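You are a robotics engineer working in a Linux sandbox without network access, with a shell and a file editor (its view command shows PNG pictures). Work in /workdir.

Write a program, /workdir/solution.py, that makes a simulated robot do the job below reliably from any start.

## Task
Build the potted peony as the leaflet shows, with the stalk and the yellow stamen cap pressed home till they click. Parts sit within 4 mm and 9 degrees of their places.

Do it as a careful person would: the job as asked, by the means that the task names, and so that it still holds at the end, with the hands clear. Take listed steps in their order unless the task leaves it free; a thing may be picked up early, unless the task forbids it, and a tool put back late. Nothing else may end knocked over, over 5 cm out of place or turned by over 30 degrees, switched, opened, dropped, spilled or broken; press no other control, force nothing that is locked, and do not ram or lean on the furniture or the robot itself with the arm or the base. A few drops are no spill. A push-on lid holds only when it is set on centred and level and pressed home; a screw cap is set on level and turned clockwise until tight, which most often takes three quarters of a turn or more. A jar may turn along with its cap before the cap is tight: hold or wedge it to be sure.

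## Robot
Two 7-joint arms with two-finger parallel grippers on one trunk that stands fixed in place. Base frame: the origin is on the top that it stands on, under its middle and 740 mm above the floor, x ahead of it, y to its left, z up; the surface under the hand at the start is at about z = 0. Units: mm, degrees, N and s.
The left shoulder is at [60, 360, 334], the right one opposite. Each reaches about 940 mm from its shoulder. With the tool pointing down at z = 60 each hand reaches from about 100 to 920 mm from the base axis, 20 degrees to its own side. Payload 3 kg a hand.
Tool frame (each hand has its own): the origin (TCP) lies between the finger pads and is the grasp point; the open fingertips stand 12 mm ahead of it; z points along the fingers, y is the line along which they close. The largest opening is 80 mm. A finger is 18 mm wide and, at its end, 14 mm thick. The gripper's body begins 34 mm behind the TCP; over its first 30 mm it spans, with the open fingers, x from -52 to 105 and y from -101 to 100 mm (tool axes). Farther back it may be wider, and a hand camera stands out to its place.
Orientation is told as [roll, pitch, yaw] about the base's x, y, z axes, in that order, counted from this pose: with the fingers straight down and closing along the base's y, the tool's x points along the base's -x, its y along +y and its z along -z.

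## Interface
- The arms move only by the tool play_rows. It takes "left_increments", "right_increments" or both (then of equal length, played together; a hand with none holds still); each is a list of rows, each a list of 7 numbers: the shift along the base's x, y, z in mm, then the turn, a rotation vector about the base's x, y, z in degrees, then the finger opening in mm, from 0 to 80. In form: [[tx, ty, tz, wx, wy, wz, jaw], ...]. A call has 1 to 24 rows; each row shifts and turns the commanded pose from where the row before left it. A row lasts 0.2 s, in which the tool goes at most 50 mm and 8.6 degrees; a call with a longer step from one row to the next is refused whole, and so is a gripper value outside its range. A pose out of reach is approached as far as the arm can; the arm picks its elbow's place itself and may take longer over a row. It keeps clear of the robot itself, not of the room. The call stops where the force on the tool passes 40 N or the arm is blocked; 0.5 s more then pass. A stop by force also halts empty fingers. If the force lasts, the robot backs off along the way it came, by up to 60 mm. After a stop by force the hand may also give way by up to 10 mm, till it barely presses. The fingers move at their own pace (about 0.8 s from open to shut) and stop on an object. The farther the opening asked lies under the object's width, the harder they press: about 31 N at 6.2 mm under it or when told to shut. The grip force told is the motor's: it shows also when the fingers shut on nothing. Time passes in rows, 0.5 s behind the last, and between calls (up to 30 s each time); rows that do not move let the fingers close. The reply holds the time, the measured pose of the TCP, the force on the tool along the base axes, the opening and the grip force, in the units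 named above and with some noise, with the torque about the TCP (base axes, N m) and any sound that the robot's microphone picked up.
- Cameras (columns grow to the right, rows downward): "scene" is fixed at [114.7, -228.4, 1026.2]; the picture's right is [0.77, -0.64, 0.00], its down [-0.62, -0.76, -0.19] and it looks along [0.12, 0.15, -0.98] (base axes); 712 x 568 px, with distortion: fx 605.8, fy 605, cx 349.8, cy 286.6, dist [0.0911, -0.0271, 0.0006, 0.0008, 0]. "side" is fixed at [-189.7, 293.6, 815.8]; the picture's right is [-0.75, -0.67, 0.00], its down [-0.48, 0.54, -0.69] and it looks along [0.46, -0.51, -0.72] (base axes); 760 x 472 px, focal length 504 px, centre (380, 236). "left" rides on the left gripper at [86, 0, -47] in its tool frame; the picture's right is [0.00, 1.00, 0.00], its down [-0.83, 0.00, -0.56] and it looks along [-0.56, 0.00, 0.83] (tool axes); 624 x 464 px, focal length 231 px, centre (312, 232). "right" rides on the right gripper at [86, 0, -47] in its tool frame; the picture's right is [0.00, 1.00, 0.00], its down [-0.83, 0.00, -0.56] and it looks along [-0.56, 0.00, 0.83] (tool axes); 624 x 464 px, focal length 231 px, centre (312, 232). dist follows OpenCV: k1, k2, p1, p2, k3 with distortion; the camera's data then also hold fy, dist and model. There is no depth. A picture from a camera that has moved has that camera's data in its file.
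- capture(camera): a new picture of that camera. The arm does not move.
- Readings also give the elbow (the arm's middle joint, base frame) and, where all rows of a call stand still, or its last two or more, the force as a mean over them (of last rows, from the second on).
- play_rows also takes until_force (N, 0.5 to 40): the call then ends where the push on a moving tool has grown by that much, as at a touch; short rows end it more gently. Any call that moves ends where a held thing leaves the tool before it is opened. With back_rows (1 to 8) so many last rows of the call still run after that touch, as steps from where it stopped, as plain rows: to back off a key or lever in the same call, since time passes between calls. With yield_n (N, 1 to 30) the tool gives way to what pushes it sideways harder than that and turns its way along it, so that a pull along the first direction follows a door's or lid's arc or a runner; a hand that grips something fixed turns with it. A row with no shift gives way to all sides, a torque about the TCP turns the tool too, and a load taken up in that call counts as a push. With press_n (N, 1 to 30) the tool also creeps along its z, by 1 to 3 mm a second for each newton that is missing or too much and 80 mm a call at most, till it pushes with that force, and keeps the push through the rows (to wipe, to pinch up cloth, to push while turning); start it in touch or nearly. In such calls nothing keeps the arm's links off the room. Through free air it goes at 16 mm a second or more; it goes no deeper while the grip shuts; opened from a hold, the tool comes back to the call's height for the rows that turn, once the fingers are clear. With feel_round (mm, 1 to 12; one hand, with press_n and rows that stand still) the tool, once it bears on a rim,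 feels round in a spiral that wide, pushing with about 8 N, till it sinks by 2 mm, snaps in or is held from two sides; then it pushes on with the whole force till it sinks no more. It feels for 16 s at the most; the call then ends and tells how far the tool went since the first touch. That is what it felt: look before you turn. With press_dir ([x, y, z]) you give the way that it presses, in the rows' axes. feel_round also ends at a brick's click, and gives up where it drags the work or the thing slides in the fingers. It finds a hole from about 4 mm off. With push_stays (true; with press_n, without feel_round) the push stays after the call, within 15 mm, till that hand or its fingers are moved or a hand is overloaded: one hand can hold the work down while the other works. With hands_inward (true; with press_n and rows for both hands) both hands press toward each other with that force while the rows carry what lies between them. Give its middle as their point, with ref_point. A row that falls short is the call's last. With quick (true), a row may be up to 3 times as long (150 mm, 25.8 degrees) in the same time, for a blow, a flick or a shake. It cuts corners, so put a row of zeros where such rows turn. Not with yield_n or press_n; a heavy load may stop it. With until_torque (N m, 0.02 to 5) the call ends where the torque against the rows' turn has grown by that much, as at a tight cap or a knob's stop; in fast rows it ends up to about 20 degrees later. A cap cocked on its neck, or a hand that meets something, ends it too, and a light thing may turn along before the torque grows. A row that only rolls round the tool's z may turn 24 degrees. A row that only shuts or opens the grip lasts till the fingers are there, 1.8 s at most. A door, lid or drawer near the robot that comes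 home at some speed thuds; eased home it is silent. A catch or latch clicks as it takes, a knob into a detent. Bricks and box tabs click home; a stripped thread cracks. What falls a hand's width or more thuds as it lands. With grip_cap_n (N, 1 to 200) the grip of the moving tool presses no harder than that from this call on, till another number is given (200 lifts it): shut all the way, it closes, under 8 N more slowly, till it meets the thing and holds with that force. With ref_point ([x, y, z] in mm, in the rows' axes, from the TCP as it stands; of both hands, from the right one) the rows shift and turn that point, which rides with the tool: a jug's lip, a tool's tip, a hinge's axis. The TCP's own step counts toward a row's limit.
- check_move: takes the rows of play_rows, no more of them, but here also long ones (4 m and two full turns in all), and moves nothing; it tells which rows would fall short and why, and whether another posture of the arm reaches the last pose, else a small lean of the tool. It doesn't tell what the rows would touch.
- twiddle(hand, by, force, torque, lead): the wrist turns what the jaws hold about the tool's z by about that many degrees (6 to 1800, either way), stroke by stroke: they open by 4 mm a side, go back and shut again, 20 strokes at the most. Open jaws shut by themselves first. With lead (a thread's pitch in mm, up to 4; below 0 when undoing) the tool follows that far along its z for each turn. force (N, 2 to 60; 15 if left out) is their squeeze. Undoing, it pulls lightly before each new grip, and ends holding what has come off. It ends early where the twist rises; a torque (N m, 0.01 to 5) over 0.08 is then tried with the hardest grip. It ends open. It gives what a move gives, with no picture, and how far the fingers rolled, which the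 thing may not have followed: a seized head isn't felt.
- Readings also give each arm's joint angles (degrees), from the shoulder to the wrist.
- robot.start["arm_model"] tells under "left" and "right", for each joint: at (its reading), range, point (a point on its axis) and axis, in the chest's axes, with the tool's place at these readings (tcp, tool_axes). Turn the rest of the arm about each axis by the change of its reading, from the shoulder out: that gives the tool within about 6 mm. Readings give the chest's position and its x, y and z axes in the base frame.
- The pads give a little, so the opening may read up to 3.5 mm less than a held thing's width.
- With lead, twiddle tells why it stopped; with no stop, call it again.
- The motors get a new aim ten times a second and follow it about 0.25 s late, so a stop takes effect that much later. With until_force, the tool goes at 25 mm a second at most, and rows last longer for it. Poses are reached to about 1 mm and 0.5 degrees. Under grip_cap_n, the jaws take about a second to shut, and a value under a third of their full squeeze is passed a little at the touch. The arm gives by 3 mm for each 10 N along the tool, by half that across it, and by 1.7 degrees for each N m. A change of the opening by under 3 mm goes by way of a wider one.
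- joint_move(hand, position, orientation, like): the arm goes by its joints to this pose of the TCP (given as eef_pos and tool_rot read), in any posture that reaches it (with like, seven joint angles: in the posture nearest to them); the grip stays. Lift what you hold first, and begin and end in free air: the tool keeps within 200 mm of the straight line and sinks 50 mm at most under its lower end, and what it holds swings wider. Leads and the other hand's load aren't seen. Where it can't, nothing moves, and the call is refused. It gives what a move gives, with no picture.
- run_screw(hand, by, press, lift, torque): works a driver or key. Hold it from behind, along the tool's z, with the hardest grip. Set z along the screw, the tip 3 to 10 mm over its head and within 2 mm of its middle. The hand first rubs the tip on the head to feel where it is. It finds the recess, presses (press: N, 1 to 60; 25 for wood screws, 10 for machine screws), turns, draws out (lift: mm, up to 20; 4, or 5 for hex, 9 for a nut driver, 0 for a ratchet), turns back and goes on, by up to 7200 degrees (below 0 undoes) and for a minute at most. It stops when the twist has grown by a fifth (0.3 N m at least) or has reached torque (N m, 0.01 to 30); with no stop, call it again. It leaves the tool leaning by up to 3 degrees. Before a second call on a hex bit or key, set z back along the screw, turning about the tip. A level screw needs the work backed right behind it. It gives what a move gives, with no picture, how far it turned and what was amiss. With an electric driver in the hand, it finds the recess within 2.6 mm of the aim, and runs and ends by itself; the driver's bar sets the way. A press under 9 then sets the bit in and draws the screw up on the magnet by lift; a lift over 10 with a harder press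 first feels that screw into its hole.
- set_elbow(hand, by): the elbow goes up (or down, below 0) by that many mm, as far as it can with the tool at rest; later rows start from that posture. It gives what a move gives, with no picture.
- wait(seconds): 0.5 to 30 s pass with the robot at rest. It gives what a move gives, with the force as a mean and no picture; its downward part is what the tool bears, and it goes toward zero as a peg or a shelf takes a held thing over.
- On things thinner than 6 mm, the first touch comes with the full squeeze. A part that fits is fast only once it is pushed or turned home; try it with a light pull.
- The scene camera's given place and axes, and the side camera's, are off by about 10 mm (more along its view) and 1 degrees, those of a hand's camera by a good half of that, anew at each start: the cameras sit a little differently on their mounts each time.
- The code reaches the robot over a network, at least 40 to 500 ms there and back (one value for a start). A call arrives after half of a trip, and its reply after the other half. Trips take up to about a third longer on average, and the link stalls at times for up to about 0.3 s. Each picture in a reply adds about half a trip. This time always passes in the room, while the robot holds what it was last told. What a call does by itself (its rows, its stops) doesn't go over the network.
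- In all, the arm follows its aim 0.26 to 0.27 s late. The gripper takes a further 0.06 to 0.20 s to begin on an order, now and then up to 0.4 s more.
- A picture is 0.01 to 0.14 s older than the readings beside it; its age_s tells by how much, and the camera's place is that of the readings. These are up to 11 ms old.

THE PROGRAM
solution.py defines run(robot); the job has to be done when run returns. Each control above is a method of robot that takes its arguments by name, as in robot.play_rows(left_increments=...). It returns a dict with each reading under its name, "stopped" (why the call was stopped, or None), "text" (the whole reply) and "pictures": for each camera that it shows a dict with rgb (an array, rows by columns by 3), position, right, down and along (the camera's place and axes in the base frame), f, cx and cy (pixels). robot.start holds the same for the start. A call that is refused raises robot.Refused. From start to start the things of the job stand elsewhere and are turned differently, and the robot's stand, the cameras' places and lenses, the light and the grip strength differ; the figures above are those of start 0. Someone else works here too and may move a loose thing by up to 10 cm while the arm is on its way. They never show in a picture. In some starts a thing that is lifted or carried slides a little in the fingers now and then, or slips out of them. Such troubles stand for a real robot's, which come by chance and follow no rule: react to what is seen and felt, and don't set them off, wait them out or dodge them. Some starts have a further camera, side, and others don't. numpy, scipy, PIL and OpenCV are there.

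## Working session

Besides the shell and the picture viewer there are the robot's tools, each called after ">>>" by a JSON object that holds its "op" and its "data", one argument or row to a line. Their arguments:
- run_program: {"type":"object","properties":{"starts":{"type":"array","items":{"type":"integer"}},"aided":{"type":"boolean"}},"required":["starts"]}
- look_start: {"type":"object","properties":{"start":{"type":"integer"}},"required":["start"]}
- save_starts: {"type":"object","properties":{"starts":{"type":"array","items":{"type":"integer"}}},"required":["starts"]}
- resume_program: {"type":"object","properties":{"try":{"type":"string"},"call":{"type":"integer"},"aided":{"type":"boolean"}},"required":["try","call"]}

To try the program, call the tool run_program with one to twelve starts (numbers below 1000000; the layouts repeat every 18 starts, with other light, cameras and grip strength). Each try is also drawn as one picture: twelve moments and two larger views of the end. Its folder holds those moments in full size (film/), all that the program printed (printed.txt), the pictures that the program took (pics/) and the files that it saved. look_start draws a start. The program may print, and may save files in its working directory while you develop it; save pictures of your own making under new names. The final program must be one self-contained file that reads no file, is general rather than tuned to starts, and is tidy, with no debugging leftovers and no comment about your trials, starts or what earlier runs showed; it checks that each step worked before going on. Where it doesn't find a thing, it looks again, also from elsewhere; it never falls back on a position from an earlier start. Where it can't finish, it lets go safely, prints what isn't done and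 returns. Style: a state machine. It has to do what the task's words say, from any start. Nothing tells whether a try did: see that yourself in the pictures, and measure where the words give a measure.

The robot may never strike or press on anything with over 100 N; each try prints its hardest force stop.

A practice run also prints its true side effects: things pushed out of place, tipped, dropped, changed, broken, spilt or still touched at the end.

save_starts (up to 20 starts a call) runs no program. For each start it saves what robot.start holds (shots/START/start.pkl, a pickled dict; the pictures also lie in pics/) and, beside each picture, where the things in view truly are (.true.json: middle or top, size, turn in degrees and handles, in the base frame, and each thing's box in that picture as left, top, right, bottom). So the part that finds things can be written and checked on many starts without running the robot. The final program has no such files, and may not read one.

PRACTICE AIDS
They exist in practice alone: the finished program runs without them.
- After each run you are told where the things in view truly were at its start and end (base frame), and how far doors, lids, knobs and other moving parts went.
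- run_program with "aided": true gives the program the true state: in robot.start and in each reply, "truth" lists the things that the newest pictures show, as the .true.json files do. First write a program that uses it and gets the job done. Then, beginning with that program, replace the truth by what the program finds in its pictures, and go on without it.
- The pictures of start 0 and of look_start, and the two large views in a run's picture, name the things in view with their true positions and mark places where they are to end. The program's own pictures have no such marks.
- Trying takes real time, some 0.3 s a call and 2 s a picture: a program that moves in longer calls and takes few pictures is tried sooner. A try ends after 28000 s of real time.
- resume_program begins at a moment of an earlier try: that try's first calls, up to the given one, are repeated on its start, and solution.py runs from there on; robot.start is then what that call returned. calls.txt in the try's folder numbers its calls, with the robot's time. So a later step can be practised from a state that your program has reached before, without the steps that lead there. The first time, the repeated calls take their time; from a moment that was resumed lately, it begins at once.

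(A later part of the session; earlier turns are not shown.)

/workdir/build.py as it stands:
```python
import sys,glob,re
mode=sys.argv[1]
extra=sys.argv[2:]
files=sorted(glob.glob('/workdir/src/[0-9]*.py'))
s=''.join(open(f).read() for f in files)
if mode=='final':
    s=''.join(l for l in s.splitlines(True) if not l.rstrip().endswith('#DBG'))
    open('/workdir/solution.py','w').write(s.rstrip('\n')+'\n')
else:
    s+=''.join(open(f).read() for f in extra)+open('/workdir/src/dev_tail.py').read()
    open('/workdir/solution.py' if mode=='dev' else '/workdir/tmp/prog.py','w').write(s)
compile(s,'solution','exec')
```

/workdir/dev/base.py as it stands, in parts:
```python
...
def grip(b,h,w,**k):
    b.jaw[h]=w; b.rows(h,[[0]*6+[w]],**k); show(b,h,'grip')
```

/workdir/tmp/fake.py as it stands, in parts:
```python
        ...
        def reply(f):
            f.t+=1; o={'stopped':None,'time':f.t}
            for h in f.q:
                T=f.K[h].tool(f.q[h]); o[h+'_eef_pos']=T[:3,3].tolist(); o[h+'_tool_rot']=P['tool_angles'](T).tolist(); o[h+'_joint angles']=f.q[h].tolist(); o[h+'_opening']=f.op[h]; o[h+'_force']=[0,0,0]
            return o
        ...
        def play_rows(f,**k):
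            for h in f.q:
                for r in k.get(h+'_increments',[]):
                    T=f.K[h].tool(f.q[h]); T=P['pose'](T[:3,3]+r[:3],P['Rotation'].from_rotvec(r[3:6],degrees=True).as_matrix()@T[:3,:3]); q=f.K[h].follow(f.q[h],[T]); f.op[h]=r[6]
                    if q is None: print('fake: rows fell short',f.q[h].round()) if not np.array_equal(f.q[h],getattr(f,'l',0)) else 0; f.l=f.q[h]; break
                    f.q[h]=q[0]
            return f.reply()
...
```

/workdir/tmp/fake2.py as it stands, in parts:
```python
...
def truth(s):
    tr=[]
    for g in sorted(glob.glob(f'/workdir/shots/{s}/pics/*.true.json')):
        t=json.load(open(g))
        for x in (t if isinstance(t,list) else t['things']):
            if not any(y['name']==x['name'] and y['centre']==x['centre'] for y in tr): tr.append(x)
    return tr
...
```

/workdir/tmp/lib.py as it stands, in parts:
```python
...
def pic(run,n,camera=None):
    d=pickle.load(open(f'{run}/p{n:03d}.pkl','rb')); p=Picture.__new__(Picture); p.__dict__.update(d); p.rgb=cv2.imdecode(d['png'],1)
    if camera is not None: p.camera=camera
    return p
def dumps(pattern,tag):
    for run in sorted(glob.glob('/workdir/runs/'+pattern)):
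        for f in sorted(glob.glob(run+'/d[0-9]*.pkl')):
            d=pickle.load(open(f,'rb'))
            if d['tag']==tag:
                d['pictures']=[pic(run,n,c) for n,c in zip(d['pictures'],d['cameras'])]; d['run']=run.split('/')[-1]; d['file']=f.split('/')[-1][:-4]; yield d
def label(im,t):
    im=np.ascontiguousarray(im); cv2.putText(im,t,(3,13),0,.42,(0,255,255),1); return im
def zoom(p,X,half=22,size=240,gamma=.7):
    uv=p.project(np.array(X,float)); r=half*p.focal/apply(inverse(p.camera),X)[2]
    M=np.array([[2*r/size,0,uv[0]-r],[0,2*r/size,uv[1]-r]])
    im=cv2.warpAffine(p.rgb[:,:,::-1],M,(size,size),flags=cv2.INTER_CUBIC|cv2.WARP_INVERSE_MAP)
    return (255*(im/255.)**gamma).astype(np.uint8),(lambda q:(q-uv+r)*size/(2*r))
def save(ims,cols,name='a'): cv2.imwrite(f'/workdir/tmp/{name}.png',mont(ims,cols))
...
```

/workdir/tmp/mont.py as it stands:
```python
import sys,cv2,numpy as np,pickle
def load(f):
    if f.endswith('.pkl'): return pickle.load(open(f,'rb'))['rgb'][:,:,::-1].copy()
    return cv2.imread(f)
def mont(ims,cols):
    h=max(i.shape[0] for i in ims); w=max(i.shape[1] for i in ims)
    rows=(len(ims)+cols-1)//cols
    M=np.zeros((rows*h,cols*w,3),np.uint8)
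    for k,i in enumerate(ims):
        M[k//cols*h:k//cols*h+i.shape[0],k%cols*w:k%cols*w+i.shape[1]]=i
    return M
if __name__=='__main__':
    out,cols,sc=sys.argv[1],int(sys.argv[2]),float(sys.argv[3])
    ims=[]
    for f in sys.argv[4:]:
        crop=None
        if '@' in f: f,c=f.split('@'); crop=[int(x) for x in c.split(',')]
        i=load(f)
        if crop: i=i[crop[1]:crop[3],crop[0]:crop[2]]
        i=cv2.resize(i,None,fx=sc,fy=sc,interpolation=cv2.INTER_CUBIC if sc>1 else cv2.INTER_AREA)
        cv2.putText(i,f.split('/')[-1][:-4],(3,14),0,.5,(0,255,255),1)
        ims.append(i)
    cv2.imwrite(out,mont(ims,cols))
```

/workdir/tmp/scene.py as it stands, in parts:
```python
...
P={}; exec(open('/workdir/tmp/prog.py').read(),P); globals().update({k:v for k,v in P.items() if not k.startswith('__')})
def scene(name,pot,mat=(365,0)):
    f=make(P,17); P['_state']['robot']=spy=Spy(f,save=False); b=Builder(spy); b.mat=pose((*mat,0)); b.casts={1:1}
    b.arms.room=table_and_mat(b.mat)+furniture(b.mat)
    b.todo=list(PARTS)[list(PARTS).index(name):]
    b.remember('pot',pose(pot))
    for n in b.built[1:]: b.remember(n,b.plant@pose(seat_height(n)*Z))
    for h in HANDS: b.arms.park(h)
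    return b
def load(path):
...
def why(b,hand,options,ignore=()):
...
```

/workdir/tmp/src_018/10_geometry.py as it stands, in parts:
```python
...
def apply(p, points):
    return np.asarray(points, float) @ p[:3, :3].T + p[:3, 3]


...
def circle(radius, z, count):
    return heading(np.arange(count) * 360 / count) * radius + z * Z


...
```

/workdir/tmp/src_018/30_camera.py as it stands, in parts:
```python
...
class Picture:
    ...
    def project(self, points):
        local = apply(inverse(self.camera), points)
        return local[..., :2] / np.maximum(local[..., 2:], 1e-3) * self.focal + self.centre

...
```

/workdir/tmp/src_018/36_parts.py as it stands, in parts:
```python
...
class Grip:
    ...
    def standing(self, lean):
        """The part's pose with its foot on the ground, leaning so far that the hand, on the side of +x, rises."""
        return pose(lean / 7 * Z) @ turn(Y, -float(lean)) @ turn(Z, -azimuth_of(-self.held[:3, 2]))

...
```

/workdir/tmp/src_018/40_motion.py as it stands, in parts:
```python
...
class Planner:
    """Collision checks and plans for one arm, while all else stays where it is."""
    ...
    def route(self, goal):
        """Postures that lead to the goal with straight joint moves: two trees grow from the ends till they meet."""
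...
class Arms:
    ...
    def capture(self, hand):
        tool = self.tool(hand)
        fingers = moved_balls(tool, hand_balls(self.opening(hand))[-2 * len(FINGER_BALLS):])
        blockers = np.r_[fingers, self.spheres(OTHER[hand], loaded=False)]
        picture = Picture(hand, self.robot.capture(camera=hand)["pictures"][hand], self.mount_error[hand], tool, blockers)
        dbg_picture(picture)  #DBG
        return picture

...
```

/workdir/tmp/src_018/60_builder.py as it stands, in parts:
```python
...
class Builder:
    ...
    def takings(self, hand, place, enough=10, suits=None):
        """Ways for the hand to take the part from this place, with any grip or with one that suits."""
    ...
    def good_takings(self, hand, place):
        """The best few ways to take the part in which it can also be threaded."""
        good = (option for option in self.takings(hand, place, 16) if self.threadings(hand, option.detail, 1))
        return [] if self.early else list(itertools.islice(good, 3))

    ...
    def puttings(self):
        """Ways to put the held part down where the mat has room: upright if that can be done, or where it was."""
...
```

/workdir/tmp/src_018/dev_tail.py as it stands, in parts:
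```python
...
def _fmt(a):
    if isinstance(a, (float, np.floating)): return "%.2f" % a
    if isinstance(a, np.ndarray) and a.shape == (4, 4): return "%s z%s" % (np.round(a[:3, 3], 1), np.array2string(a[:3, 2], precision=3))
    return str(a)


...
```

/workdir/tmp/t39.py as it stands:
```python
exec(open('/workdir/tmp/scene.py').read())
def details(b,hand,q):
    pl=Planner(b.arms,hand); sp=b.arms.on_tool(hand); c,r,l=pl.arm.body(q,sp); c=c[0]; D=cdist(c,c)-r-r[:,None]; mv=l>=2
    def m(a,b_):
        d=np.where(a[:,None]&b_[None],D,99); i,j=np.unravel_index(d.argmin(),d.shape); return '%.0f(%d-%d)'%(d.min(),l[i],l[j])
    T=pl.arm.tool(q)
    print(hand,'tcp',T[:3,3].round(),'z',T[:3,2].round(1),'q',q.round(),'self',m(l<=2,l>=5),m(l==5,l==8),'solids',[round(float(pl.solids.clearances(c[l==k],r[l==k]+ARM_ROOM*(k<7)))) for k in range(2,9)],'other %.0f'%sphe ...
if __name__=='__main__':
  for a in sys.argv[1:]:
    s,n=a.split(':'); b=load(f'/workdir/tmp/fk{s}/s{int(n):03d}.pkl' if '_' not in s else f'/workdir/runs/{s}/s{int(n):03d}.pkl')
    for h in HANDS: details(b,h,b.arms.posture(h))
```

View /workdir/tmp/a.png

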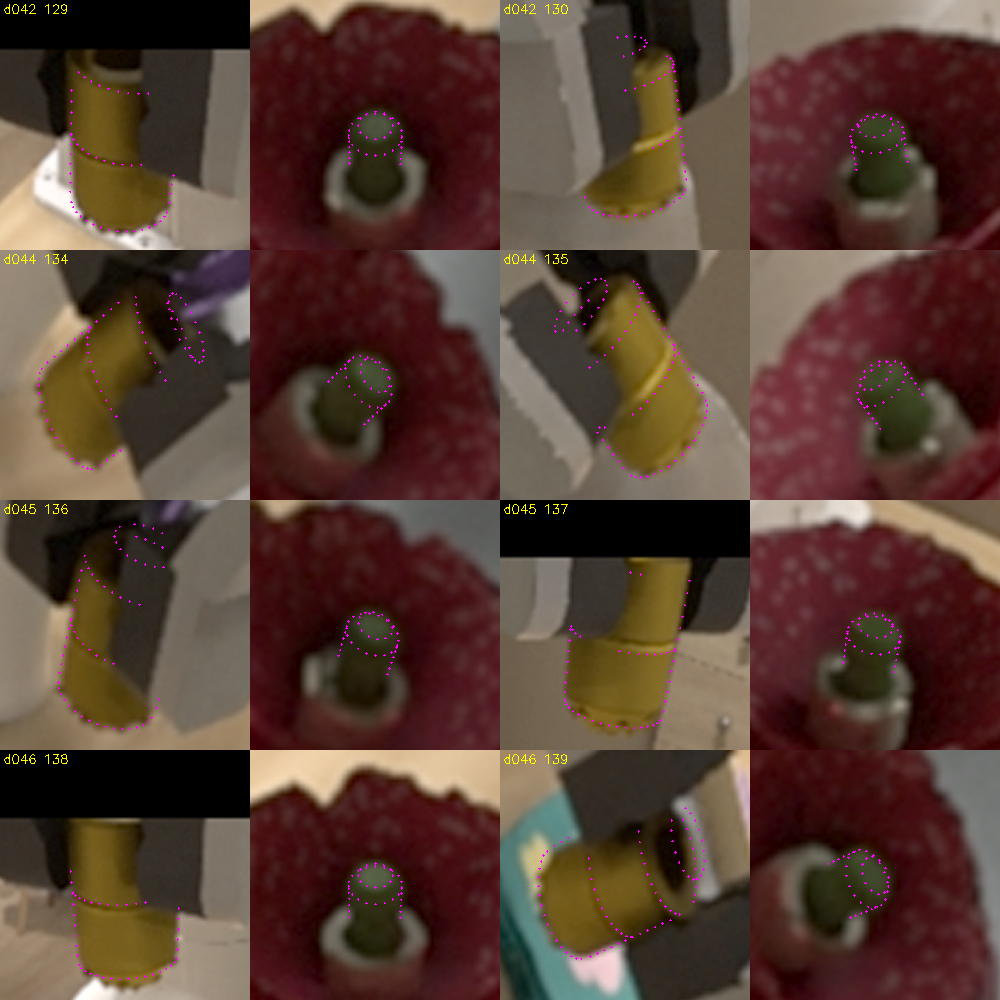

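```bash
cd /workdir; cat > tmp/t42.py <<'EOF'
exec(open('/workdir/tmp/lib.py').read())
ims=[]
for pat,files in (('018_start18',None),('018_start33',('d003','d005')),('018_start24',None)):
  for d in dumps(pat,'find'):
    if d['name']!='stamen cap' or (files and d['file'] not in files): continue
    t=[x for x in d['pictures'][0].truth if x['name']=='stamen cap']
    print(d['run'],d['file'],t and (t[0]['centre'],t[0]['tilt'],t[0]['yaw']),'found',_fmt(d['found']))
    for p in d['pictures']:
        im,m=zoom(p,apply(d['found'],10*Z),17,200); im=np.ascontiguousarray(im); q=m(p.project(apply(d['found'],26*Z))); cv2.circle(im,(int(q[0]),int(q[1])),3,(255,0,255),-1)
        ims.append(label(im,d['run'][-2:]+' '+d['file']+' %d'%p.number))
save(ims,6)
EOF
python3 tmp/t42.py
```

```text
018_start18 d038 ([159.0, 138.0, 8.0], 90, -90.0) found [152.  137.3   7.4] z[ 1.    -0.008 -0.025]
018_start18 d039 ([362.0, 145.0, 16.0], 90, -150.0) found [366.8 136.7  15.9] z[-0.488  0.872  0.024]
018_start18 d040 ([362.0, 142.0, 16.0], 90, -150.0) found [358.6 148.8  15.9] z[ 0.509 -0.861 -0.017]
018_start18 d041 ([344.0, 143.0, 18.0], 180, 133.0) found [343.9 143.   10.3] z[-0.014  0.003  1.   ]
018_start18 d043 ([363.0, 143.0, 18.0], 180, 165.0) found [363.5 142.8   9.8] z[-0.005  0.001  1.   ]
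018_start33 d003 ([201.0, -41.0, 8.0], 90, -70.0) found [193.7 -43.5   8.4] z[ 0.938  0.341 -0.066]
018_start33 d005 ([201.0, -41.0, 8.0], 90, -70.0) found [193.5 -43.4   8.1] z[ 0.936  0.346 -0.066]
018_start24 d033 ([601.0, -142.0, 10.0], 0, -62.0) found [ 601.2 -141.5   -0.3] z[-0.006 -0.002  1.   ]
018_start24 d034 ([353.0, -107.0, 18.0], 0, 23.0) found [ 352.5 -106.5    8.4] z[-0.003  0.004  1.   ]
```

View /workdir/tmp/a.png

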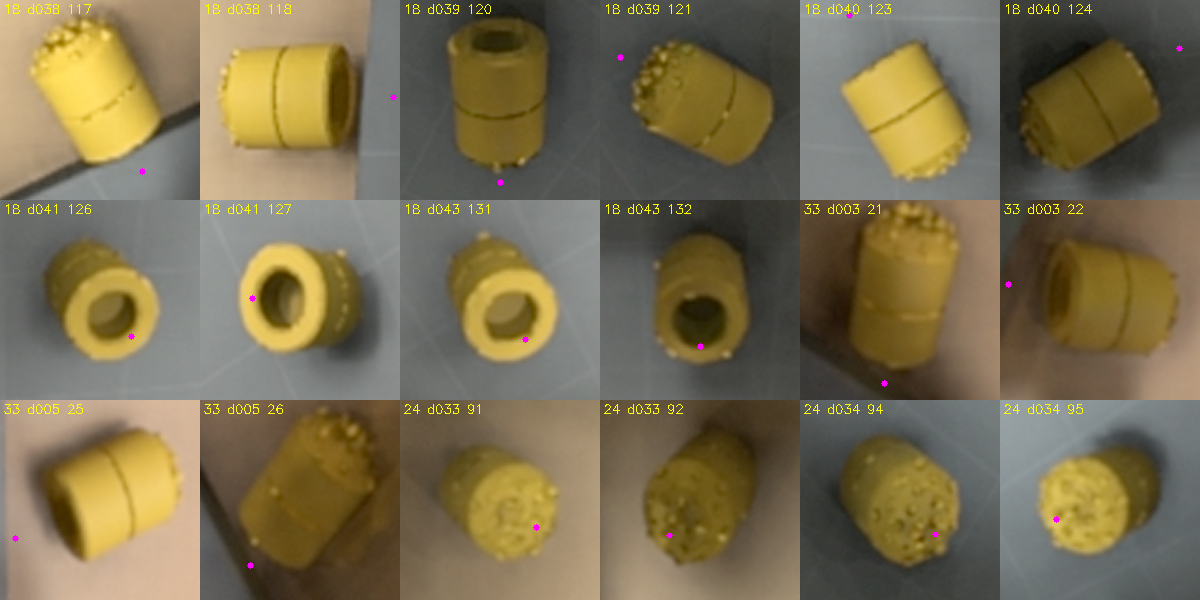

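```bash
cd /workdir; grep -v "joints off\|  spot\|look_ahead\|next_part" runs/018_start19/printed.txt | cut -c1-170 | sed -n '5,32p'; echo; grep -v "joints off\|  spot" runs/018_start18/printed.txt | cut -c1-170 | sed -n "/find \['small petal ring'\]/,/s119/p" | grep -v "recover\|eyes" | head -70
```

```text
[73.8 c58] find ['pot'] left s2 cpu 52
[118.6 c67]   fit [19, 20] [1.14 1.09] [72. 72.] [303. 303. 304. 303.] [254.   36.1   7.8] z[-0.002  0.002  1.   ]
[123.5 c68] find ['upper sleeve'] left s9 cpu 56
[142.8 c77]   fit [21, 22] [1.02 0.89] [103. 104.] [136. 102. 112.  83.] [218.  -41.9   7.5] z[-0.004 -0.001  1.   ]
[152.3 c79] pick ['upper sleeve'] right s10 cpu 62
[164.7 c85]   still at [0.89] [104] [0. 0. 0.]
[173.0 c91]   shut 13.50 13.50 [-0.79  0.78 -1.4 ] 12.00
[175.6 c93] move_aside ['upper sleeve'] right s11 cpu 65
[196.9 c103] find ['small petal ring'] right s20 cpu 69
[211.8 c112]   fit [24, 25] [1.09 1.12] [69. 69.] [168. 167. 167. 168.] [95.9 11.  -0.1] z[0.022 0.    1.   ]
[222.0 c115] pick ['small petal ring'] left s21 cpu 75
[234.7 c120]   still at [0.76] [189] [0. 0. 0.]
[245.8 c126]   shut 55.00 53.50 [ 0.06  0.31 -1.6 ] 42.18
[249.4 c128] move_aside ['small petal ring'] right s22 cpu 82
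[249.4 c128]   options 0 right
small petal ring: no free way for the arm
[249.4 c128] recover ['small petal ring'] right s23 cpu 82
[249.4 c128] move_aside ['small petal ring'] right s24 cpu 82
[249.4 c128]   options 0 right
small petal ring: no free way for the arm
[249.4 c128] recover ['small petal ring'] right s25 cpu 82
[249.4 c128] move_aside ['small petal ring'] right s26 cpu 82
[249.4 c128]   options 0 right
small petal ring: no free way for the arm
[249.4 c128] recover ['small petal ring'] right s27 cpu 82
[249.4 c128] move_aside ['small petal ring'] right s28 cpu 82
[249.4 c128]   options 0 right
small petal ring: no free way for the arm

[1088.3 c571] find ['small petal ring'] right s97 cpu 256
[1111.1 c580] no route
[1111.1 c580] no route
[1136.0 c588]   fit [101, 102] [1.09 0.9 ] [69. 69.] [170. 170. 171. 169.] [  80.6 -154.8   -0. ] z[-0.008 -0.004  1.   ]
[1136.0 c588] pick ['small petal ring'] right s98 cpu 269
[1144.7 c589] no route
[1144.7 c589]   options 3 right
small petal ring: no free way for the arm
[1144.7 c589] find ['small petal ring'] right s100 cpu 276
[1158.0 c595] no route
[1158.0 c595] no route
[1158.0 c595] no route
[1158.0 c595] no route
[1158.0 c595]   options 10 right
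small petal ring: no free way for the arm
[1158.0 c595] find ['small petal ring'] right s102 cpu 290
[1181.5 c602]   fit [104, 105] [1.06 1.08] [69. 69.] [181. 181. 183. 181.] [  81.1 -154.9   -0.4] z[-0.023 -0.004  1.   ]
[1181.5 c602] pick ['small petal ring'] right s103 cpu 294
[1181.5 c602] no route
[1181.5 c602] no route
[1181.5 c602]   options 3 right
small petal ring: no free way for the arm
[1181.5 c602] find ['small petal ring'] right s105 cpu 303
[1223.2 c613] no route
[1223.2 c613] no route
[1223.2 c613] no route
[1223.2 c613] no route
[1223.2 c613]   options 10 left
small petal ring: no free way for the arm
[1223.2 c613] find ['small petal ring'] left s107 cpu 320
[1264.2 c625] refused it found no way there; nothing moved
[1276.3 c631] refused it found no way there; nothing moved
[1278.2 c633] refused it found no way there; nothing moved
[1278.2 c634] refused it found no way there; nothing moved
[1278.2 c635] refused it found no way there; nothing moved
[1278.2 c635] no route
[1278.2 c635] no route
[1278.2 c635] no route
[1278.2 c635] no route
[1278.2 c635]   options 10 left
small petal ring: no free way for the arm
[1278.2 c635] find ['small petal ring'] left s109 cpu 337
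[1315.8 c646] no route
[1315.8 c646] no route
[1315.8 c646] no route
[1358.0 c659]   fit [108, 109] [1.13 1.08] [69. 69.] [176. 176. 176. 176.] [  80.9 -154.9    0.3] z[-0.018 -0.003  1.   ]
[1358.0 c659] pick ['small petal ring'] left s110 cpu 355
[1398.2 c675]   still at [0.78] [189] [0. 0. 0.]
[1407.2 c681]   shut 53.20 53.50 [ 0.94 -0.64  0.8 ] 12.00
[1409.9 c683] carry ['small petal ring'] right s111 cpu 360
[1422.4 c689] aim ['small petal ring'] right s112 cpu 362
[1437.1 c698]   fit [111, 112] [0.58 0.66] [66. 66.] [42.] [ 264.7 -160.3    6.5] z[ 0.    -0.001  1.   ]
[1437.1 c698]   fit [111, 112] [1.01 0.13] [69. 43.] [59. 52. 52. 61.] [ 261.8 -162.   312.6] z[0.043 0.033 0.999]
[1437.1 c698]   plant [-0.55 -0.09 -1.26] [ 264.75 -160.52  252.52]
small petal ring: it is not to be made out in the hand
[1437.1 c698] carry ['small petal ring'] right s114 cpu 368
[1448.5 c702] aim ['small petal ring'] right s115 cpu 369
[1465.6 c709]   fit [113, 114] [0.68 0.7 ] [66. 66.] [52.] [ 265.5 -161.     7.2] z[-0.     0.001  1.   ]
[1465.6 c709]   fit [113, 114] [0.98 0.9 ] [64. 69.] [112. 111. 111. 112.] [ 263.8 -161.2  313.4] z[0.022 0.018 1.   ]
[1465.6 c709]   in hand [ 1.04 -0.23  1.07] tilt 1.58 tcp r,h 0.64 24.86 lean 10.63 was 12.00
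[1465.6 c709]   plant [ 0.7  -0.22  0.72] [ 265.44 -160.74  253.24]
[1465.6 c709] thread ['small petal ring'] right s116 cpu 376
[1476.8 c714]   threaded 18 17.89 [-1.2, 0.2, -0.4] 53.20
[1476.8 c714] release ['small petal ring'] right s117 cpu 376
[1481.0 c717] check ['small petal ring'] right s118 cpu 376
[1493.8 c726]   fit [115, 116] [0.86 0.75] [69. 69.] [98.] [ 265.7 -161.7  227.4] z[0.    0.026 1.   ]
[1493.8 c726]   seat [ 0.27 -0.98 -0.36] 1.51 0.03
[1493.8 c726] next_part ['small petal ring'] right s119 cpu 378
```

```bash
cd /workdir; grep -B12 -A8 "calyx: it is not seen" runs/018_start24/printed.txt | grep -v "joints off" | cut -c1-170;  grep -B4 -A6 "small petal ring: it is not where" runs/018_start28/printed.txt | grep -v "joints off"| cut -c1-170; grep -B8 -A3 "left the tool; the commanded pose  " runs/018_start18/printed.txt | cut -c1-200; grep -A12 "small leaf spray: it is not where" runs/018_start18/printed.txt | cut -c1-170; grep -B4 "small leaf spray: it is not where" runs/018_start18/printed.txt | cut -c1-170
```

```text
[706.4 c377] refused it found no way there; nothing moved
[713.4 c381] aim ['calyx'] left s66 cpu 171
[722.7 c388]   fit [62, 63] [0.8  0.82] [82. 82.] [83.] [448.2  93.1   7.4] z[-0.002 -0.     1.   ]
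[722.7 c388]   fit [62, 63] [0.7  0.55] [80. 80.] [110. 110. 110. 110.] [446.9  92.7 315.2] z[0.01  0.008 1.   ]
[722.7 c388]   eyes [(-61, 122), (-121, 123)]
[722.7 c388]   in hand [-0.5  -0.91  0.46] tilt 0.74 tcp r,h 3.76 17.89 lean 11.50 was 12.00
[722.7 c388]   plant [-0.17  0.01 -0.1 ] [447.69  93.05 253.39]
[722.7 c388] thread ['calyx'] left s67 cpu 177
[736.3 c392]   threaded 35 35.37 [-0.1, 0.3, 0.0] 45.90
[736.3 c392] release ['calyx'] left s68 cpu 177
[740.3 c395] check ['calyx'] left s69 cpu 177
[756.4 c405]   fit [64, 65] [0.45 0.52] [80. 80.] [101.] [447.3  93.  181.4] z[-0.004 -0.002  1.   ]
calyx: it is not seen in its place
[756.4 c405] recover ['calyx'] left s70 cpu 180
[756.4 c405] check ['calyx'] left s71 cpu 180
[771.2 c414]   fit [66, 67] [0.53 0.56] [80. 80.] [117.] [447.9  92.7 181.1] z[-0.01   0.004  1.   ]
[771.2 c414]   seat [ 0.17 -0.31 -0.76] 0.60 7.89
[771.2 c414] next_part ['calyx'] left s72 cpu 182
[771.2 c414] find ['large petal ring'] left s73 cpu 182
[784.6 c421]   fit [68, 69] [0.95 0.93] [69. 69.] [112. 112. 112. 112.] [435.  -39.6   7.6] z[-0.007 -0.005  1.   ]
[982.5 c499] next_part ['medium petal ring'] right s89 cpu 194
[982.5 c499] find ['small petal ring'] right s90 cpu 194
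[995.5 c506]   fit [81, 82] [0.24 0.08] [69. 69.] [-96. -86. -93. -97.] [ 303.4 -140.8    5.3] z[0.354 0.661 0.662]
[995.5 c506]   spot pink 27.75 0.87 [ 282. -216.]
small petal ring: it is not where it was seen
[995.5 c506] recover ['small petal ring'] right s91 cpu 199
[995.5 c506] find ['small petal ring'] right s92 cpu 199
[1008.0 c512]   fit [83, 84] [1.11 0.84] [69. 69.] [168. 168. 169. 169.] [ 282.  -213.5    7.4] z[-0.004 -0.013  1.   ]
[1008.0 c512] pick ['small petal ring'] right s93 cpu 203
[1020.0 c517]   still at [0.73] [189] [0. 0. 0.]
[419.1 c225] find ['small leaf spray'] right s47 cpu 118
[432.8 c230] joints off left [  32.07    7.83   -7.51  154.21 -144.82  -13.82 -191.  ] [-7.47  0.27  9.11 -1.11 -6.28  0.12  7.5 ]
[434.0 c232]   fit [45, 46] [0.88 0.91] [72. 72.] [185. 186. 186. 186.] [242.4 167.5   7.6] z[-0.002  0.011  1.   ]
[434.0 c232] pick ['small leaf spray'] left s48 cpu 125
[446.0 c236]   still at [0.87] [168] [0. 0. 0.]
[448.6 c237]   drift left [  65.   16.  -32.  148. -155.  -20. -140.] [-7.  3.  6. -0.  4.  3. -5.] [ -3.   4.   1.   1.  10.   3. -12.]
[453.4 c240]   shut 24.40 25 [-0.27 -0.07  0.3 ] 0.00
[456.2 c242] carry ['small leaf spray'] left s49 cpu 126
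[457.8 c243] STOPPED joint_move stopped (left hand): the held thing left the tool; the commanded pose  [([270.3, 182.1, 77.6], 0.1)] None
[457.8 c243] joints off left [ 64.55   8.88 -15.48 132.42 -75.83  20.75 -24.11] [   5.85    7.82  -22.12   15.88  -75.57  -41.45 -120.29]
small leaf spray: the left arm was stopped on its way: stopped (left hand): the held thing left the tool; the commanded pose is now the measured one
[457.8 c243] recover ['small leaf spray'] left s50 cpu 127
small leaf spray: it is not where it was seen
[521.1 c280] recover ['small leaf spray'] left s54 cpu 147
[521.1 c280] find ['small leaf spray'] left s55 cpu 147
[521.1 c280] survey ['small leaf spray'] left s56 cpu 147
[564.2 c304] joints off right [ 42.23   4.51  -9.38 113.94   7.83  95.09  11.  ] [-8.33 -0.01  8.58 -0.04 -0.53  0.01  0.7 ]
[565.1 c306]   spot pale 52.50 0.89 [ 296. -318.]
[565.1 c306]   spot green 52 0.96 [312. 130.]
[565.1 c306]   spot pink 42.75 0.88 [114. -34.]
[565.1 c306]   spot pink 27.75 0.81 [  84. -154.]
[565.1 c306]   spot green 26.60 0.89 [252.  50.]
[565.1 c306]   spot yellow 8 0.97 [160. 134.]
[565.1 c306]   spot green 7 0.98 [160.  54.]
[565.1 c306] find ['small leaf spray'] left s57 cpu 157
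[499.4 c272] find ['small leaf spray'] left s53 cpu 136
[514.5 c275] joints off left [ 51.14   1.87  -7.15 156.96 -35.92  38.53  77.  ] [-5.84  0.03  5.85 -0.06 -0.08  0.37  0.  ]
[521.1 c280]   fit [56, 57] [ 0.8  -0.06] [72. 72.] [-6. -8.  1. -7.] [269.8 182.5   2.2] z[-0.04  -0.043  0.998]
[521.1 c280]   spot green 52 0.45 None
small leaf spray: it is not where it was seen
```

```bash
cd /workdir; export OMP_NUM_THREADS=1; python3 build.py lib; python3 tmp/t39.py 018_start19:22 018_start18:98 018_start18:103 018_start18:105 018_start18:107 018_start18:109; cat > tmp/t43.py <<'EOF'
exec(open('/workdir/tmp/scene.py').read())
b=load('/workdir/runs/018_start19/s022.pkl')
print(b.grip.held.round(2), b.grip.standing(0).round(2))
r=b.arms.ranked
b.arms.ranked=lambda hand,options,ignore=(),enough=10: why(b,hand,options,ignore) or print([o.detail[:2,3].round() for o in options[1::36]])
b.puttings()
EOF
python3 tmp/t43.py
```

```text
state move_aside ['small petal ring'] right setbacks 0
left tcp [360. 370. 399.] z [-0.  0. -1.] q [  3. -48.  -4. 150.  -3.  78.   1.] self 99(0-0) 49(5-8) solids [45, 45, 45, 45, 45, 45, 45] other 45
right tcp [139.  69.  93.] z [-0.6 -0.3 -0.7] q [ 68.  24.   2. 126.  28.  67.  22.] self 99(0-0) 53(5-8) solids [45, 45, 45, 45, 45, 45, 22] other 45
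state pick ['small petal ring'] right setbacks 0
left tcp [360. 370. 400.] z [ 0.  0. -1.] q [  3. -48.  -3. 150.  -3.  78.   1.] self 99(0-0) 49(5-8) solids [45, 45, 45, 45, 45, 45, 45] other 45
right tcp [  51. -124.  116.] z [-0.   0.4 -0.9] q [  89.  -13.   15.  170.  158.   -1. -173.] self 29(2-6) 51(5-8) solids [45, 45, 45, 20, 45, 45, 45] other 45
state pick ['small petal ring'] right setbacks 2
left tcp [360. 370. 400.] z [ 0.  0. -1.] q [  3. -48.  -3. 150.  -3.  78.   1.] self 99(0-0) 49(5-8) solids [45, 45, 45, 45, 45, 45, 45] other 45
right tcp [  51. -192.   83.] z [ 0.5 -0.  -0.9] q [140.  18.  -4. 162. 140. -27.  80.] self 50(0-8) 29(5-8) solids [45, 45, 45, 45, 45, 45, 39] other 45
state find ['small petal ring'] right setbacks 3
left tcp [360. 370. 400.] z [ 0.  0. -1.] q [  3. -48.  -3. 150.  -3.  78.   1.] self 99(0-0) 49(5-8) solids [45, 45, 45, 45, 45, 45, 45] other 45
right tcp [  51. -192.   83.] z [ 0.5 -0.  -0.9] q [140.  18.  -4. 162. 140. -27.  80.] self 50(0-8) 29(5-8) solids [45, 45, 45, 45, 45, 45, 39] other 45
state find ['small petal ring'] left setbacks 4
left tcp [ 143. -124.   99.] z [ 0.1 -0.4 -0.9] q [  67.   18.    3.  137. -102.   -1. -189.] self 99(0-0) 42(5-8) solids [45, 45, 45, 45, 29, 45, 34] other 45
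right tcp [ 400. -330.  420.] z [-0. -0. -1.] q [  8. -40.  -3. 142.  -2.  78.   7.] self 99(0-0) 51(5-8) solids [45, 45, 45, 45, 22, 45, 45] other 45
state find ['small petal ring'] left setbacks 5
left tcp [-366. -204.  420.] z [-0.6 -0.3 -0.7] q [ 95.  12.  32. 106.  32.  31. -18.] self 99(0-0) 37(5-8) solids [45, 45, 45, 37, 45, 45, 45] other 45
right tcp [ 400. -330.  420.] z [-0. -0. -1.] q [  8. -40.  -3. 142.  -2.  78.   7.] self 99(0-0) 51(5-8) solids [45, 45, 45, 45, 22, 45, 45] other 45
state move_aside ['small petal ring'] right setbacks 0
[[-0.64 -0.5  -0.58  0.  ]
 [-0.37  0.87 -0.34  0.  ]
 [ 0.67  0.   -0.74 24.  ]
 [ 0.    0.    0.    1.  ]] [[ 0.87  0.5   0.    0.  ]
 [-0.5   0.87  0.    0.  ]
 [ 0.    0.    1.    0.  ]
 [ 0.    0.    0.    1.  ]]
   right 1 {'start:stand': (1, -6.2)}
[]
```

```bash
cd /workdir; export OMP_NUM_THREADS=1; cat > tmp/t44.py <<'EOF'
exec(open('/workdir/tmp/scene.py').read())
import pickle
cases=[]
for n,h in ((98,'right'),(103,'right'),(107,'left')):
    b=load(f'/workdir/runs/018_start18/s{n:03d}.pkl'); place=b.places[b.name]
    home=np.array([3,-48,-4,150,-3,78,1.])
    opts=b.good_takings(h,place)
    for tag,g in [('home',home)]+[('take',o.posture) for o in opts[:2]]:
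        res=[]; t=time.process_time()
        for k in range(3):
            r=Planner(b.arms,h).route(g); res.append(r and len(r))
        print(n,h,tag,g.round(),res,'trail',len(b.arms.trail[h]),'%.1f s'%((time.process_time()-t)/3))
EOF
python3 tmp/t44.py
```

```text
state pick ['small petal ring'] right setbacks 0
98 right home [  3. -48.  -4. 150.  -3.  78.   1.] [2, 3, 3] trail 10 0.4 s
98 right take [ 17.  23.  62. 156. 152. -21. -91.] [None, None, 3] trail 10 3.2 s
98 right take [ 17.  23.  62. 156. 152. -21.  89.] [None, None, None] trail 10 3.4 s
state pick ['small petal ring'] right setbacks 2
103 right home [  3. -48.  -4. 150.  -3.  78.   1.] [3, 3, None] trail 17 2.2 s
103 right take [ 17.  23.  62. 156. 152. -21.  89.] [None, None, None] trail 17 3.6 s
103 right take [ 17.  23.  62. 156. 152. -21. -91.] [7, 8, 7] trail 17 2.9 s
state find ['small petal ring'] left setbacks 4
107 left home [  3. -48.  -4. 150.  -3.  78.   1.] [3, 4, 3] trail 3 1.0 s
107 left take [ 22.  42.  56. 132. -48.  31. -51.] [None, None, None] trail 3 4.4 s
107 left take [ 21.  42.  56. 134. -53.  28. -32.] [None, None, None] trail 3 4.4 s
```

```bash
cd /workdir; export OMP_NUM_THREADS=1; cat > tmp/t45.py <<'EOF'
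exec(open('/workdir/tmp/scene.py').read())
exec(open('/workdir/tmp/t39.py').read().split("if __name__")[0].split('\n',1)[1])
G={98:('right',[[17,23,62,156,152,-21,89]]),107:('left',[[22,42,56,132,-48,31,-51]])}
for n,(h,_) in G.items():
    b=load(f'/workdir/runs/018_start18/s{n:03d}.pkl'); place=b.places[b.name]
    opts=b.takings(h,place,40)
    for o in opts[:40:3]:
        print('cost %.0f'%o.cost,end=' '); details(b,h,o.posture)
    for room in (22,10):
        P['TRAVEL_ROOM']=room; b.arms.reply[h+'_joint angles']=[3,-48,-4,150,-3,78,1.]; b.arms.trail[h]=[]
        t=time.process_time(); print(room,[(r:=Planner(b.arms,h).route(o.posture)) and len(r) for o in opts[:40:3]],time.process_time()-t)
EOF
python3 tmp/t45.py
```

```text
state pick ['small petal ring'] right setbacks 0
cost 37 right tcp [  91. -152.   73.] z [-0.2 -0.1 -1. ] q [ 17.  23.  62. 156. 152. -21. -91.] self 51(0-8) 25(5-8) solids [45, 45, 45, 31, 26, 44, 21] other 45
cost 43 right tcp [  89. -150.   73.] z [-0.2 -0.1 -1. ] q [  24.   23.   56.  154.  154.  -23. -107.] self 70(0-8) 33(5-8) solids [45, 45, 45, 42, 20, 37, 21] other 45
cost 60 right tcp [  63. -155.   71.] z [ 0.4  0.  -0.9] q [ 124.   16.    2.  163.  127.  -22. -181.] self 31(0-8) 48(5-8) solids [45, 45, 45, 28, 45, 28, 21] other 45
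cost 66 right tcp [  57. -155.   68.] z [ 0.5  0.  -0.9] q [ 132.   22.    0.  160.  129.  -27. -177.] self 32(0-8) 50(5-8) solids [45, 45, 45, 23, 45, 26, 16] other 45
cost 75 right tcp [  86. -132.   68.] z [-0.1 -0.5 -0.9] q [  88.    0.   -6.  167.    5.   40. -178.] self 71(2-5) 49(5-8) solids [45, 45, 45, 7, 29, 8, 11] other 45
cost 77 right tcp [  58. -161.   68.] z [ 0.5  0.1 -0.9] q [  -9.  -25.  148.  163.  139.  -15. -195.] self 18(0-8) 38(5-8) solids [45, 45, 45, 45, 45, 45, 29] other 45
cost 79 right tcp [  58. -161.   68.] z [ 0.5  0.1 -0.9] q [ -9. -25. 148. 163. 139. -15. -15.] self 18(0-8) 38(5-8) solids [45, 45, 45, 45, 45, 45, 29] other 45
cost 112 right tcp [  60. -143.   68.] z [ 0.4 -0.2 -0.9] q [ 34. -52. 105. 171.  61.  49. -81.] self 36(2-6) 22(5-8) solids [45, 45, 45, 45, 8, 11, 6] other 45
22 [None, 3, None, 6, None, 4, None, 6] 15.769598843
10 [4, 3, 4, 4, 3, 4, 5, 5] 10.578180655999997
state find ['small petal ring'] left setbacks 4
cost 42 left tcp [  81. -137.   71.] z [ 0.  -0.4 -0.9] q [  54.   26.   22.  136.  -94.    3. -104.] self 99(0-0) 31(5-8) solids [45, 45, 45, 45, 6, 36, 30] other 45
cost 47 left tcp [  90. -150.   73.] z [-0.2 -0.1 -1. ] q [ 21.  42.  56. 134. -53.  28. -32.] self 99(0-0) 29(5-8) solids [45, 45, 45, 7, 25, 37, 21] other 45
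cost 52 left tcp [  93. -142.   71.] z [-0.3 -0.3 -0.9] q [  21.   40.   50.  139.  -56.   11. -197.] self 99(0-0) 37(5-8) solids [45, 45, 45, 24, 25, 7, 11] other 45
cost 54 left tcp [  81. -155.   74.] z [-0.  0. -1.] q [-20. -61. 109. 127.  76.  59.  27.] self 99(0-0) 53(5-8) solids [45, 45, 45, 25, 6, 45, 29] other 10
cost 58 left tcp [  96. -146.   71.] z [-0.3 -0.2 -0.9] q [ 20.  41.  53. 138. -39.  16. -47.] self 99(0-0) 24(5-8) solids [45, 45, 45, 11, 6, 14, 14] other 45
cost 61 left tcp [  91. -157.   73.] z [-0.2  0.1 -1. ] q [ 26.  42.  55. 128. -39.  38.  94.] self 99(0-0) 23(5-8) solids [45, 45, 45, 14, 16, 43, 34] other 23
cost 63 left tcp [  83. -145.   73.] z [-0.1 -0.2 -1. ] q [  5.  72.  74. 135. -95.  56.  35.] self 99(0-0) 52(5-8) solids [45, 45, 45, 19, 35, 22, 10] other 45
cost 65 left tcp [  92. -135.   68.] z [-0.2 -0.4 -0.9] q [ 42.  35.  50. 128. 115.  -9.  23.] self 99(0-0) 53(5-8) solids [45, 45, 45, 45, 27, 9, 5] other 25
cost 69 left tcp [  86. -146.   73.] z [-0.1 -0.2 -1. ] q [  1.  87.  79. 134. -99.  68.  16.] self 99(0-0) 53(5-8) solids [45, 45, 45, 23, 28, 18, 16] other 45
cost 73 left tcp [  87. -132.   68.] z [-0.1 -0.5 -0.9] q [  16.   45.   54.  136. -116.   16.   64.] self 99(0-0) 39(5-8) solids [45, 45, 45, 45, 29, 8, 12] other 45
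cost 82 left tcp [  81. -155.   74.] z [ 0. -0. -1.] q [  8.  93.  84. 127. -96.  87.   1.] self 99(0-0) 49(5-8) solids [45, 45, 45, 5, 31, 45, 35] other 10
cost 89 left tcp [  81. -155.   74.] z [-0.  0. -1.] q [160.  60. -70. 128.  75.  58.  87.] self 99(0-0) 26(5-8) solids [45, 45, 45, 23, 5, 45, 35] other 10
cost 104 left tcp [  63. -155.   71.] z [ 0.4  0.  -0.9] q [ -6. -87. 103. 126.  77.  64.  54.] self 99(0-0) 44(5-8) solids [45, 45, 45, 44, 10, 28, 21] other 25
22 [None, None, None, None, None, None, 3, None, 4, None, 5, None, 3] 37.567570723
10 [None, None, 5, None, None, None, 5, None, 4, 5, 3, None, 2] 45.54240633100001
```

```bash
cd /workdir; cat > tmp/t46.py <<'EOF'
exec(open('/workdir/tmp/lib.py').read())
for r,ns in (('018_start22',(94,96,97,98,99)),('018_start24',(99,100,101,102)),('018_start28',(95,97))):
  for n in ns:
    print(r,n,[(t['name'][:7],t['centre'],t.get('tilt'),t['foot_top_z']) for t in pic('/workdir/runs/'+r,n).truth if t['name'] in ('flower stalk','stamen cap','small petal ring')])
print(pic('/workdir/runs/018_start22',99).truth[0])
ims=[]
for r,n,X in (('018_start22',96,(314,43,255)),('018_start22',97,(314,43,255)),('018_start22',98,(314,43,255)),('018_start22',99,(314,43,255)),('018_start24',99,(448,93,255)),('018_start24',100,(448,93,255)),('018_start24',101,(448,93,255)),('018_start24',102,(448,93,255))):
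    ims.append(label(zoom(pic('/workdir/runs/'+r,n),X,22,250)[0],r[-2:]+' %d'%n))
save(ims,4)
EOF
python3 tmp/t46.py; sed -n '/s109/,/s110/p' runs/018_start22/printed.txt | cut -c1-200; tail -22 runs/018_start22/calls.txt | head -14; ls runs/018_start22 | grep -v "^[pds][0-9]"
```

```text
018_start22 94 [('small p', [314.0, 43.0, 241.0], 0, [228.0, 255.0]), ('flower ', [314.0, 43.0, 149.0], 0, [44.0, 254.0]), ('stamen ', [315.0, 44.0, 326.0], 0, [316.0, 336.0])]
018_start22 96 [('small p', [314.0, 43.0, 241.0], 0, [228.0, 255.0]), ('flower ', [314.0, 43.0, 149.0], 0, [44.0, 254.0]), ('stamen ', [314.0, 43.0, 257.0], 0, [247.0, 267.0])]
018_start22 97 [('small p', [314.0, 43.0, 241.0], 0, [228.0, 255.0]), ('flower ', [314.0, 43.0, 149.0], 0, [44.0, 254.0]), ('stamen ', [314.0, 43.0, 257.0], 0, [247.0, 267.0])]
018_start22 98 [('small p', [314.0, 43.0, 241.0], 0, [228.0, 255.0]), ('flower ', [314.0, 43.0, 149.0], 0, [44.0, 254.0]), ('stamen ', [314.0, 43.0, 257.0], 0, [247.0, 267.0])]
018_start22 99 [('small p', [314.0, 43.0, 241.0], 0, [228.0, 255.0]), ('flower ', [314.0, 43.0, 149.0], 0, [44.0, 254.0]), ('stamen ', [314.0, 43.0, 257.0], 0, [247.0, 267.0])]
018_start24 99 [('small p', [448.0, 93.0, 241.0], 0, [228.0, 255.0]), ('flower ', [448.0, 93.0, 149.0], 0, [44.0, 254.0]), ('stamen ', [448.0, 93.0, 257.0], 0, [247.0, 267.0])]
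018_start24 100 [('small p', [448.0, 93.0, 241.0], 0, [228.0, 255.0]), ('flower ', [448.0, 93.0, 149.0], 0, [44.0, 254.0]), ('stamen ', [448.0, 93.0, 257.0], 0, [247.0, 267.0])]
018_start24 101 [('small p', [448.0, 93.0, 241.0], 0, [228.0, 255.0]), ('flower ', [448.0, 93.0, 149.0], 0, [44.0, 254.0]), ('stamen ', [448.0, 93.0, 255.0], 0, [245.0, 265.0])]
018_start24 102 [('small p', [448.0, 93.0, 241.0], 0, [228.0, 255.0]), ('flower ', [448.0, 93.0, 149.0], 0, [44.0, 254.0]), ('stamen ', [448.0, 93.0, 255.0], 0, [245.0, 265.0])]
018_start28 95 [('small p', [177.0, 6.0, 233.0], 0, [220.0, 247.0]), ('flower ', [178.0, 6.0, 141.0], 0, [36.0, 246.0]), ('stamen ', [178.0, 6.0, 249.0], 0, [239.0, 259.0])]
018_start28 97 [('small p', [177.0, 6.0, 233.0], 0, [220.0, 247.0]), ('flower ', [178.0, 6.0, 141.0], 0, [36.0, 246.0]), ('stamen ', [178.0, 6.0, 247.0], 0, [237.0, 257.0])]
{'name': 'weighted pot', 'centre': [314.0, 43.0, 41.0], 'size': [96.0, 91.0, 66.0], 'yaw': -54.0, 'tilt': 0, 'foot_top_z': [8.0, 74.0]}
[1155.5 c644] press_cap ['stamen cap'] right s109 cpu 282
[1174.1 c653] heard snap
[1174.1 c653]   pressed [0.72 0.53 9.43] [-0.7, 0.4, 0.4]
[1175.8 c654] check ['stamen cap'] right s110 cpu 282
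630 1159.4 s joint_move
631 1161.9 s joint_move
632 1163.5 s play_rows
633 1165.1 s joint_move
634 1167.4 s joint_move
635 1169.4 s play_rows
636 1170.2 s play_rows
637 1171.0 s play_rows
638 1174.1 s play_rows
639 1175.8 s play_rows
640 1178.1 s joint_move
641 1179.1 s joint_move
642 1180.5 s play_rows
643 1183.1 s joint_move
calls.txt
film
film.png
pics
printed.txt
solution.py
```

View /workdir/tmp/a.png

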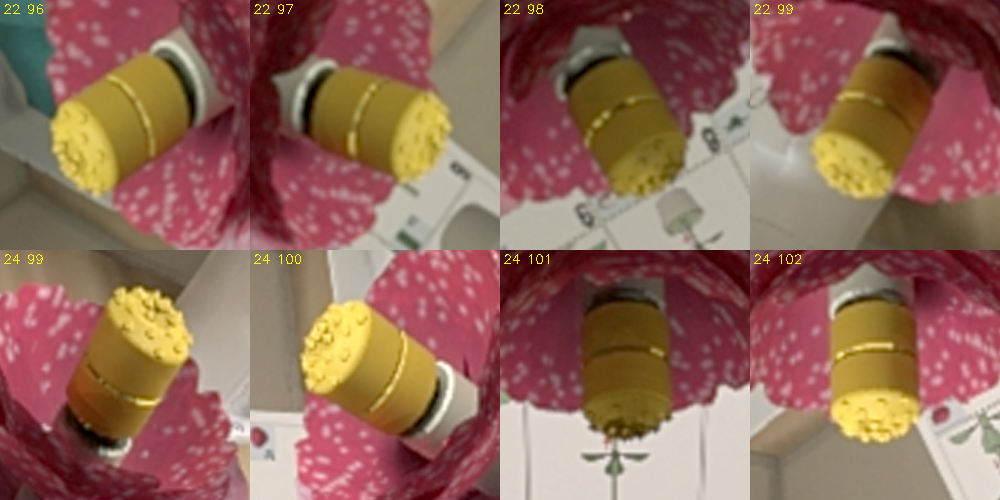

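```bash
cd /workdir; cat > solution.py <<'EOF'
import numpy as np
def run(robot):
    def show(tag,o):
        print(tag,o['time'],o['right_eef_pos'],o['right_force'],o.get('heard'),(o['stopped'] or '')[:150],flush=True)
    def truth():
        o=robot.capture(camera='right')
        print('  ',[(t['name'][:7],t['centre'],t['foot_top_z']) for t in o.get('truth',[]) if t['name'] in ('flower stalk','stamen cap')],flush=True)
    show('start',robot.start); print(robot.start['text'][:900]); print(list(robot.start))
    up=[[0,0,2,0,0,0,0]]*2
    show('up',robot.play_rows(right_increments=up)); truth()
    for f in (3,14,14,25):
        show('press %d'%f,robot.play_rows(right_increments=[[0,0,-1,0,0,0,0]]*16,until_force=f))
        show('  up',robot.play_rows(right_increments=up)); truth()
    show('press_n',robot.play_rows(right_increments=[[0,0,0,0,0,0,0]]*10,press_n=20))
    show('  up',robot.play_rows(right_increments=up*2)); truth()
EOF
```

```text
(no output)
```

>>> {"op": "resume_program", "data": {
  "try": "018_start22",
  "call": 638,
  "aided": true
}}

```text
start 22: the program ran to its end; ended at 1199 s after 17 calls; force stops 0; side effects: peony cap is still touched; picture: runs/019_start22/film.png
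truly, at the start (base frame, mm): weighted pot middle [314.0, 43.0, 41.0], turned -54.0 degrees; large leaf spray middle [381.0, 230.0, 18.0], turned -90.0 degrees; stem sleeve middle [109.0, -12.0, 13.0], turned -145.0 degrees; small leaf spray middle [60.0, 201.0, 10.0], turned -119.0 degrees; stem sleeve middle [261.0, 196.0, 21.0], turned -99.0 degrees; calyx middle [188.0, 138.0, 15.0], turned -24.0 degrees; large petal ring middle [345.0, -155.0, 24.0], turned -174.0 degrees; medium petal ring middle [207.0, -163.0, 24.0], turned -35.0 degrees; small petal ring middle [176.0, 21.0, 22.0], turned 127.0 degrees; flower stalk middle [432.0, -201.0, 113.0], turned -90.0 degrees; stamen cap middle [346.0, -73.0, 18.0], turned -45.0 degrees; leaflet middle [575.0, 50.0, 133.0], turned -90.0 degrees; teal t-shirt middle [443.0, -422.0, 26.0]; shirt basket middle [445.0, -430.0, 30.0], turned -90.0 degrees; folded teal t-shirt middle [400.0, 465.0, 31.0], turned -89.0 degrees; folded teal t-shirt middle [410.0, 469.0, 10.0], turned -91.0 degrees
truly, at the end (base frame, mm): weighted pot middle [314.0, 43.0, 41.0], turned -54.0 degrees; large leaf spray middle [326.0, 33.0, 110.0], turned -41.0 degrees; stem sleeve middle [313.0, 42.0, 169.0], turned 168.0 degrees; small leaf spray middle [304.0, 51.0, 151.0], turned 137.0 degrees; stem sleeve middle [314.0, 43.0, 128.0], turned -79.0 degrees; calyx middle [311.0, 41.0, 189.0], turned -145.0 degrees; large petal ring middle [314.0, 42.0, 212.0], turned 82.0 degrees; medium petal ring middle [313.0, 42.0, 228.0], turned 148.0 degrees; small petal ring middle [314.0, 42.0, 241.0], turned 143.0 degrees; flower stalk middle [314.0, 43.0, 149.0], turned -60.0 degrees; stamen cap middle [313.0, 43.0, 255.0], turned -74.0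 degrees; peony board middle [315.0, 50.0, 18.0], turned -90.0 degrees; leaflet middle [575.0, 50.0, 133.0], turned -90.0 degrees; folded teal t-shirt middle [400.0, 465.0, 31.0], turned -89.0 degrees; folded teal t-shirt middle [410.0, 469.0, 10.0], turned -91.0 degrees
7, 63.5]
heard: snap
stopped in row 12 (right hand): the force on the tool changed by as much as was asked; the commanded pose now lies on the row's 
['stopped', 'text', 'time', 'left_eef_pos', 'left_tool_rot', 'left_force', 'left_ft_torque', 'left_opening', 'left_finger_force', 'left_joint angles', 'left_elbow', 'right_eef_pos', 'right_tool_rot', 'right_force', 'right_ft_torque', 'right_opening', 'right_finger_force', 'right_joint angles', 'right_elbow', "right joints allow a turn about the tool's z of", 'chest position', 'chest axes', 'head pan, tilt', 'heard', 'stopped in row 12 (right hand)', 'truth', 'pictures', 'arm_model']
up 1177.3 [314.8, 43.8, 281.5] [0.6, -0.1, 0.4] None 
   [('flower ', [314.0, 43.0, 149.0], [44.0, 254.0]), ('stamen ', [314.0, 43.0, 255.0], [245.0, 265.0])]
press 3 1179.6 [315.1, 44.0, 277.7] [0.1, -0.2, 0.3] None stopped in row 7 (right hand): the force on the tool changed by as much as was asked; the commanded pose now lies on the row's line, as far along as t
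  up 1180.6 [315.0, 43.8, 281.3] [0.5, 0.5, -1.2] None 
   [('flower ', [314.0, 43.0, 149.0], [44.0, 254.0]), ('stamen ', [314.0, 43.0, 255.0], [245.0, 265.0])]
press 14 1184.0 [315.0, 44.5, 277.8] [-0.2, -0.2, 0.8] None stopped in row 13 (right hand): the force on the tool changed by as much as was asked; the commanded pose now lies on the row's line, as far along as 
  up 1185.0 [314.4, 43.7, 281.3] [-0.7, 0.0, 0.9] None 
   [('flower ', [314.0, 43.0, 149.0], [44.0, 254.0]), ('stamen ', [314.0, 43.0, 255.0], [245.0, 265.0])]
press 14 1188.3 [315.0, 44.5, 277.6] [-0.6, 0.8, 0.4] None stopped in row 12 (right hand): the force on the tool changed by as much as was asked; the commanded pose now lies on the row's line, as far along as 
  up 1189.3 [314.9, 43.8, 281.1] [-0.1, 0.8, 0.1] None 
   [('flower ', [314.0, 43.0, 149.0], [44.0, 254.0]), ('stamen ', [314.0, 43.0, 255.0], [245.0, 265.0])]
press 25 1193.5 [315.2, 43.8, 277.7] [0.1, 0.0, 1.4] None stopped in row 16 (right hand): the force on the tool changed by as much as was asked; the commanded pose now lies on the row's line, as far along as 
  up 1194.5 [315.0, 43.6, 280.9] [1.3, 0.6, 1.1] None 
   [('flower ', [314.0, 43.0, 149.0], [44.0, 254.0]), ('stamen ', [314.0, 43.0, 255.0], [245.0, 265.0])]
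press_n 1197.3 [316.0, 44.7, 277.6] [-1.8, -2.0, 20.5] None 
  up 1198.7 [315.3, 43.9, 277.8] [1.0, 1.4, 5.3] None 
   [('flower ', [314.0, 43.0, 149.0], [44.0, 254.0]), ('stamen ', [313.0, 42.0, 255.0], [245.0, 266.0])]
```

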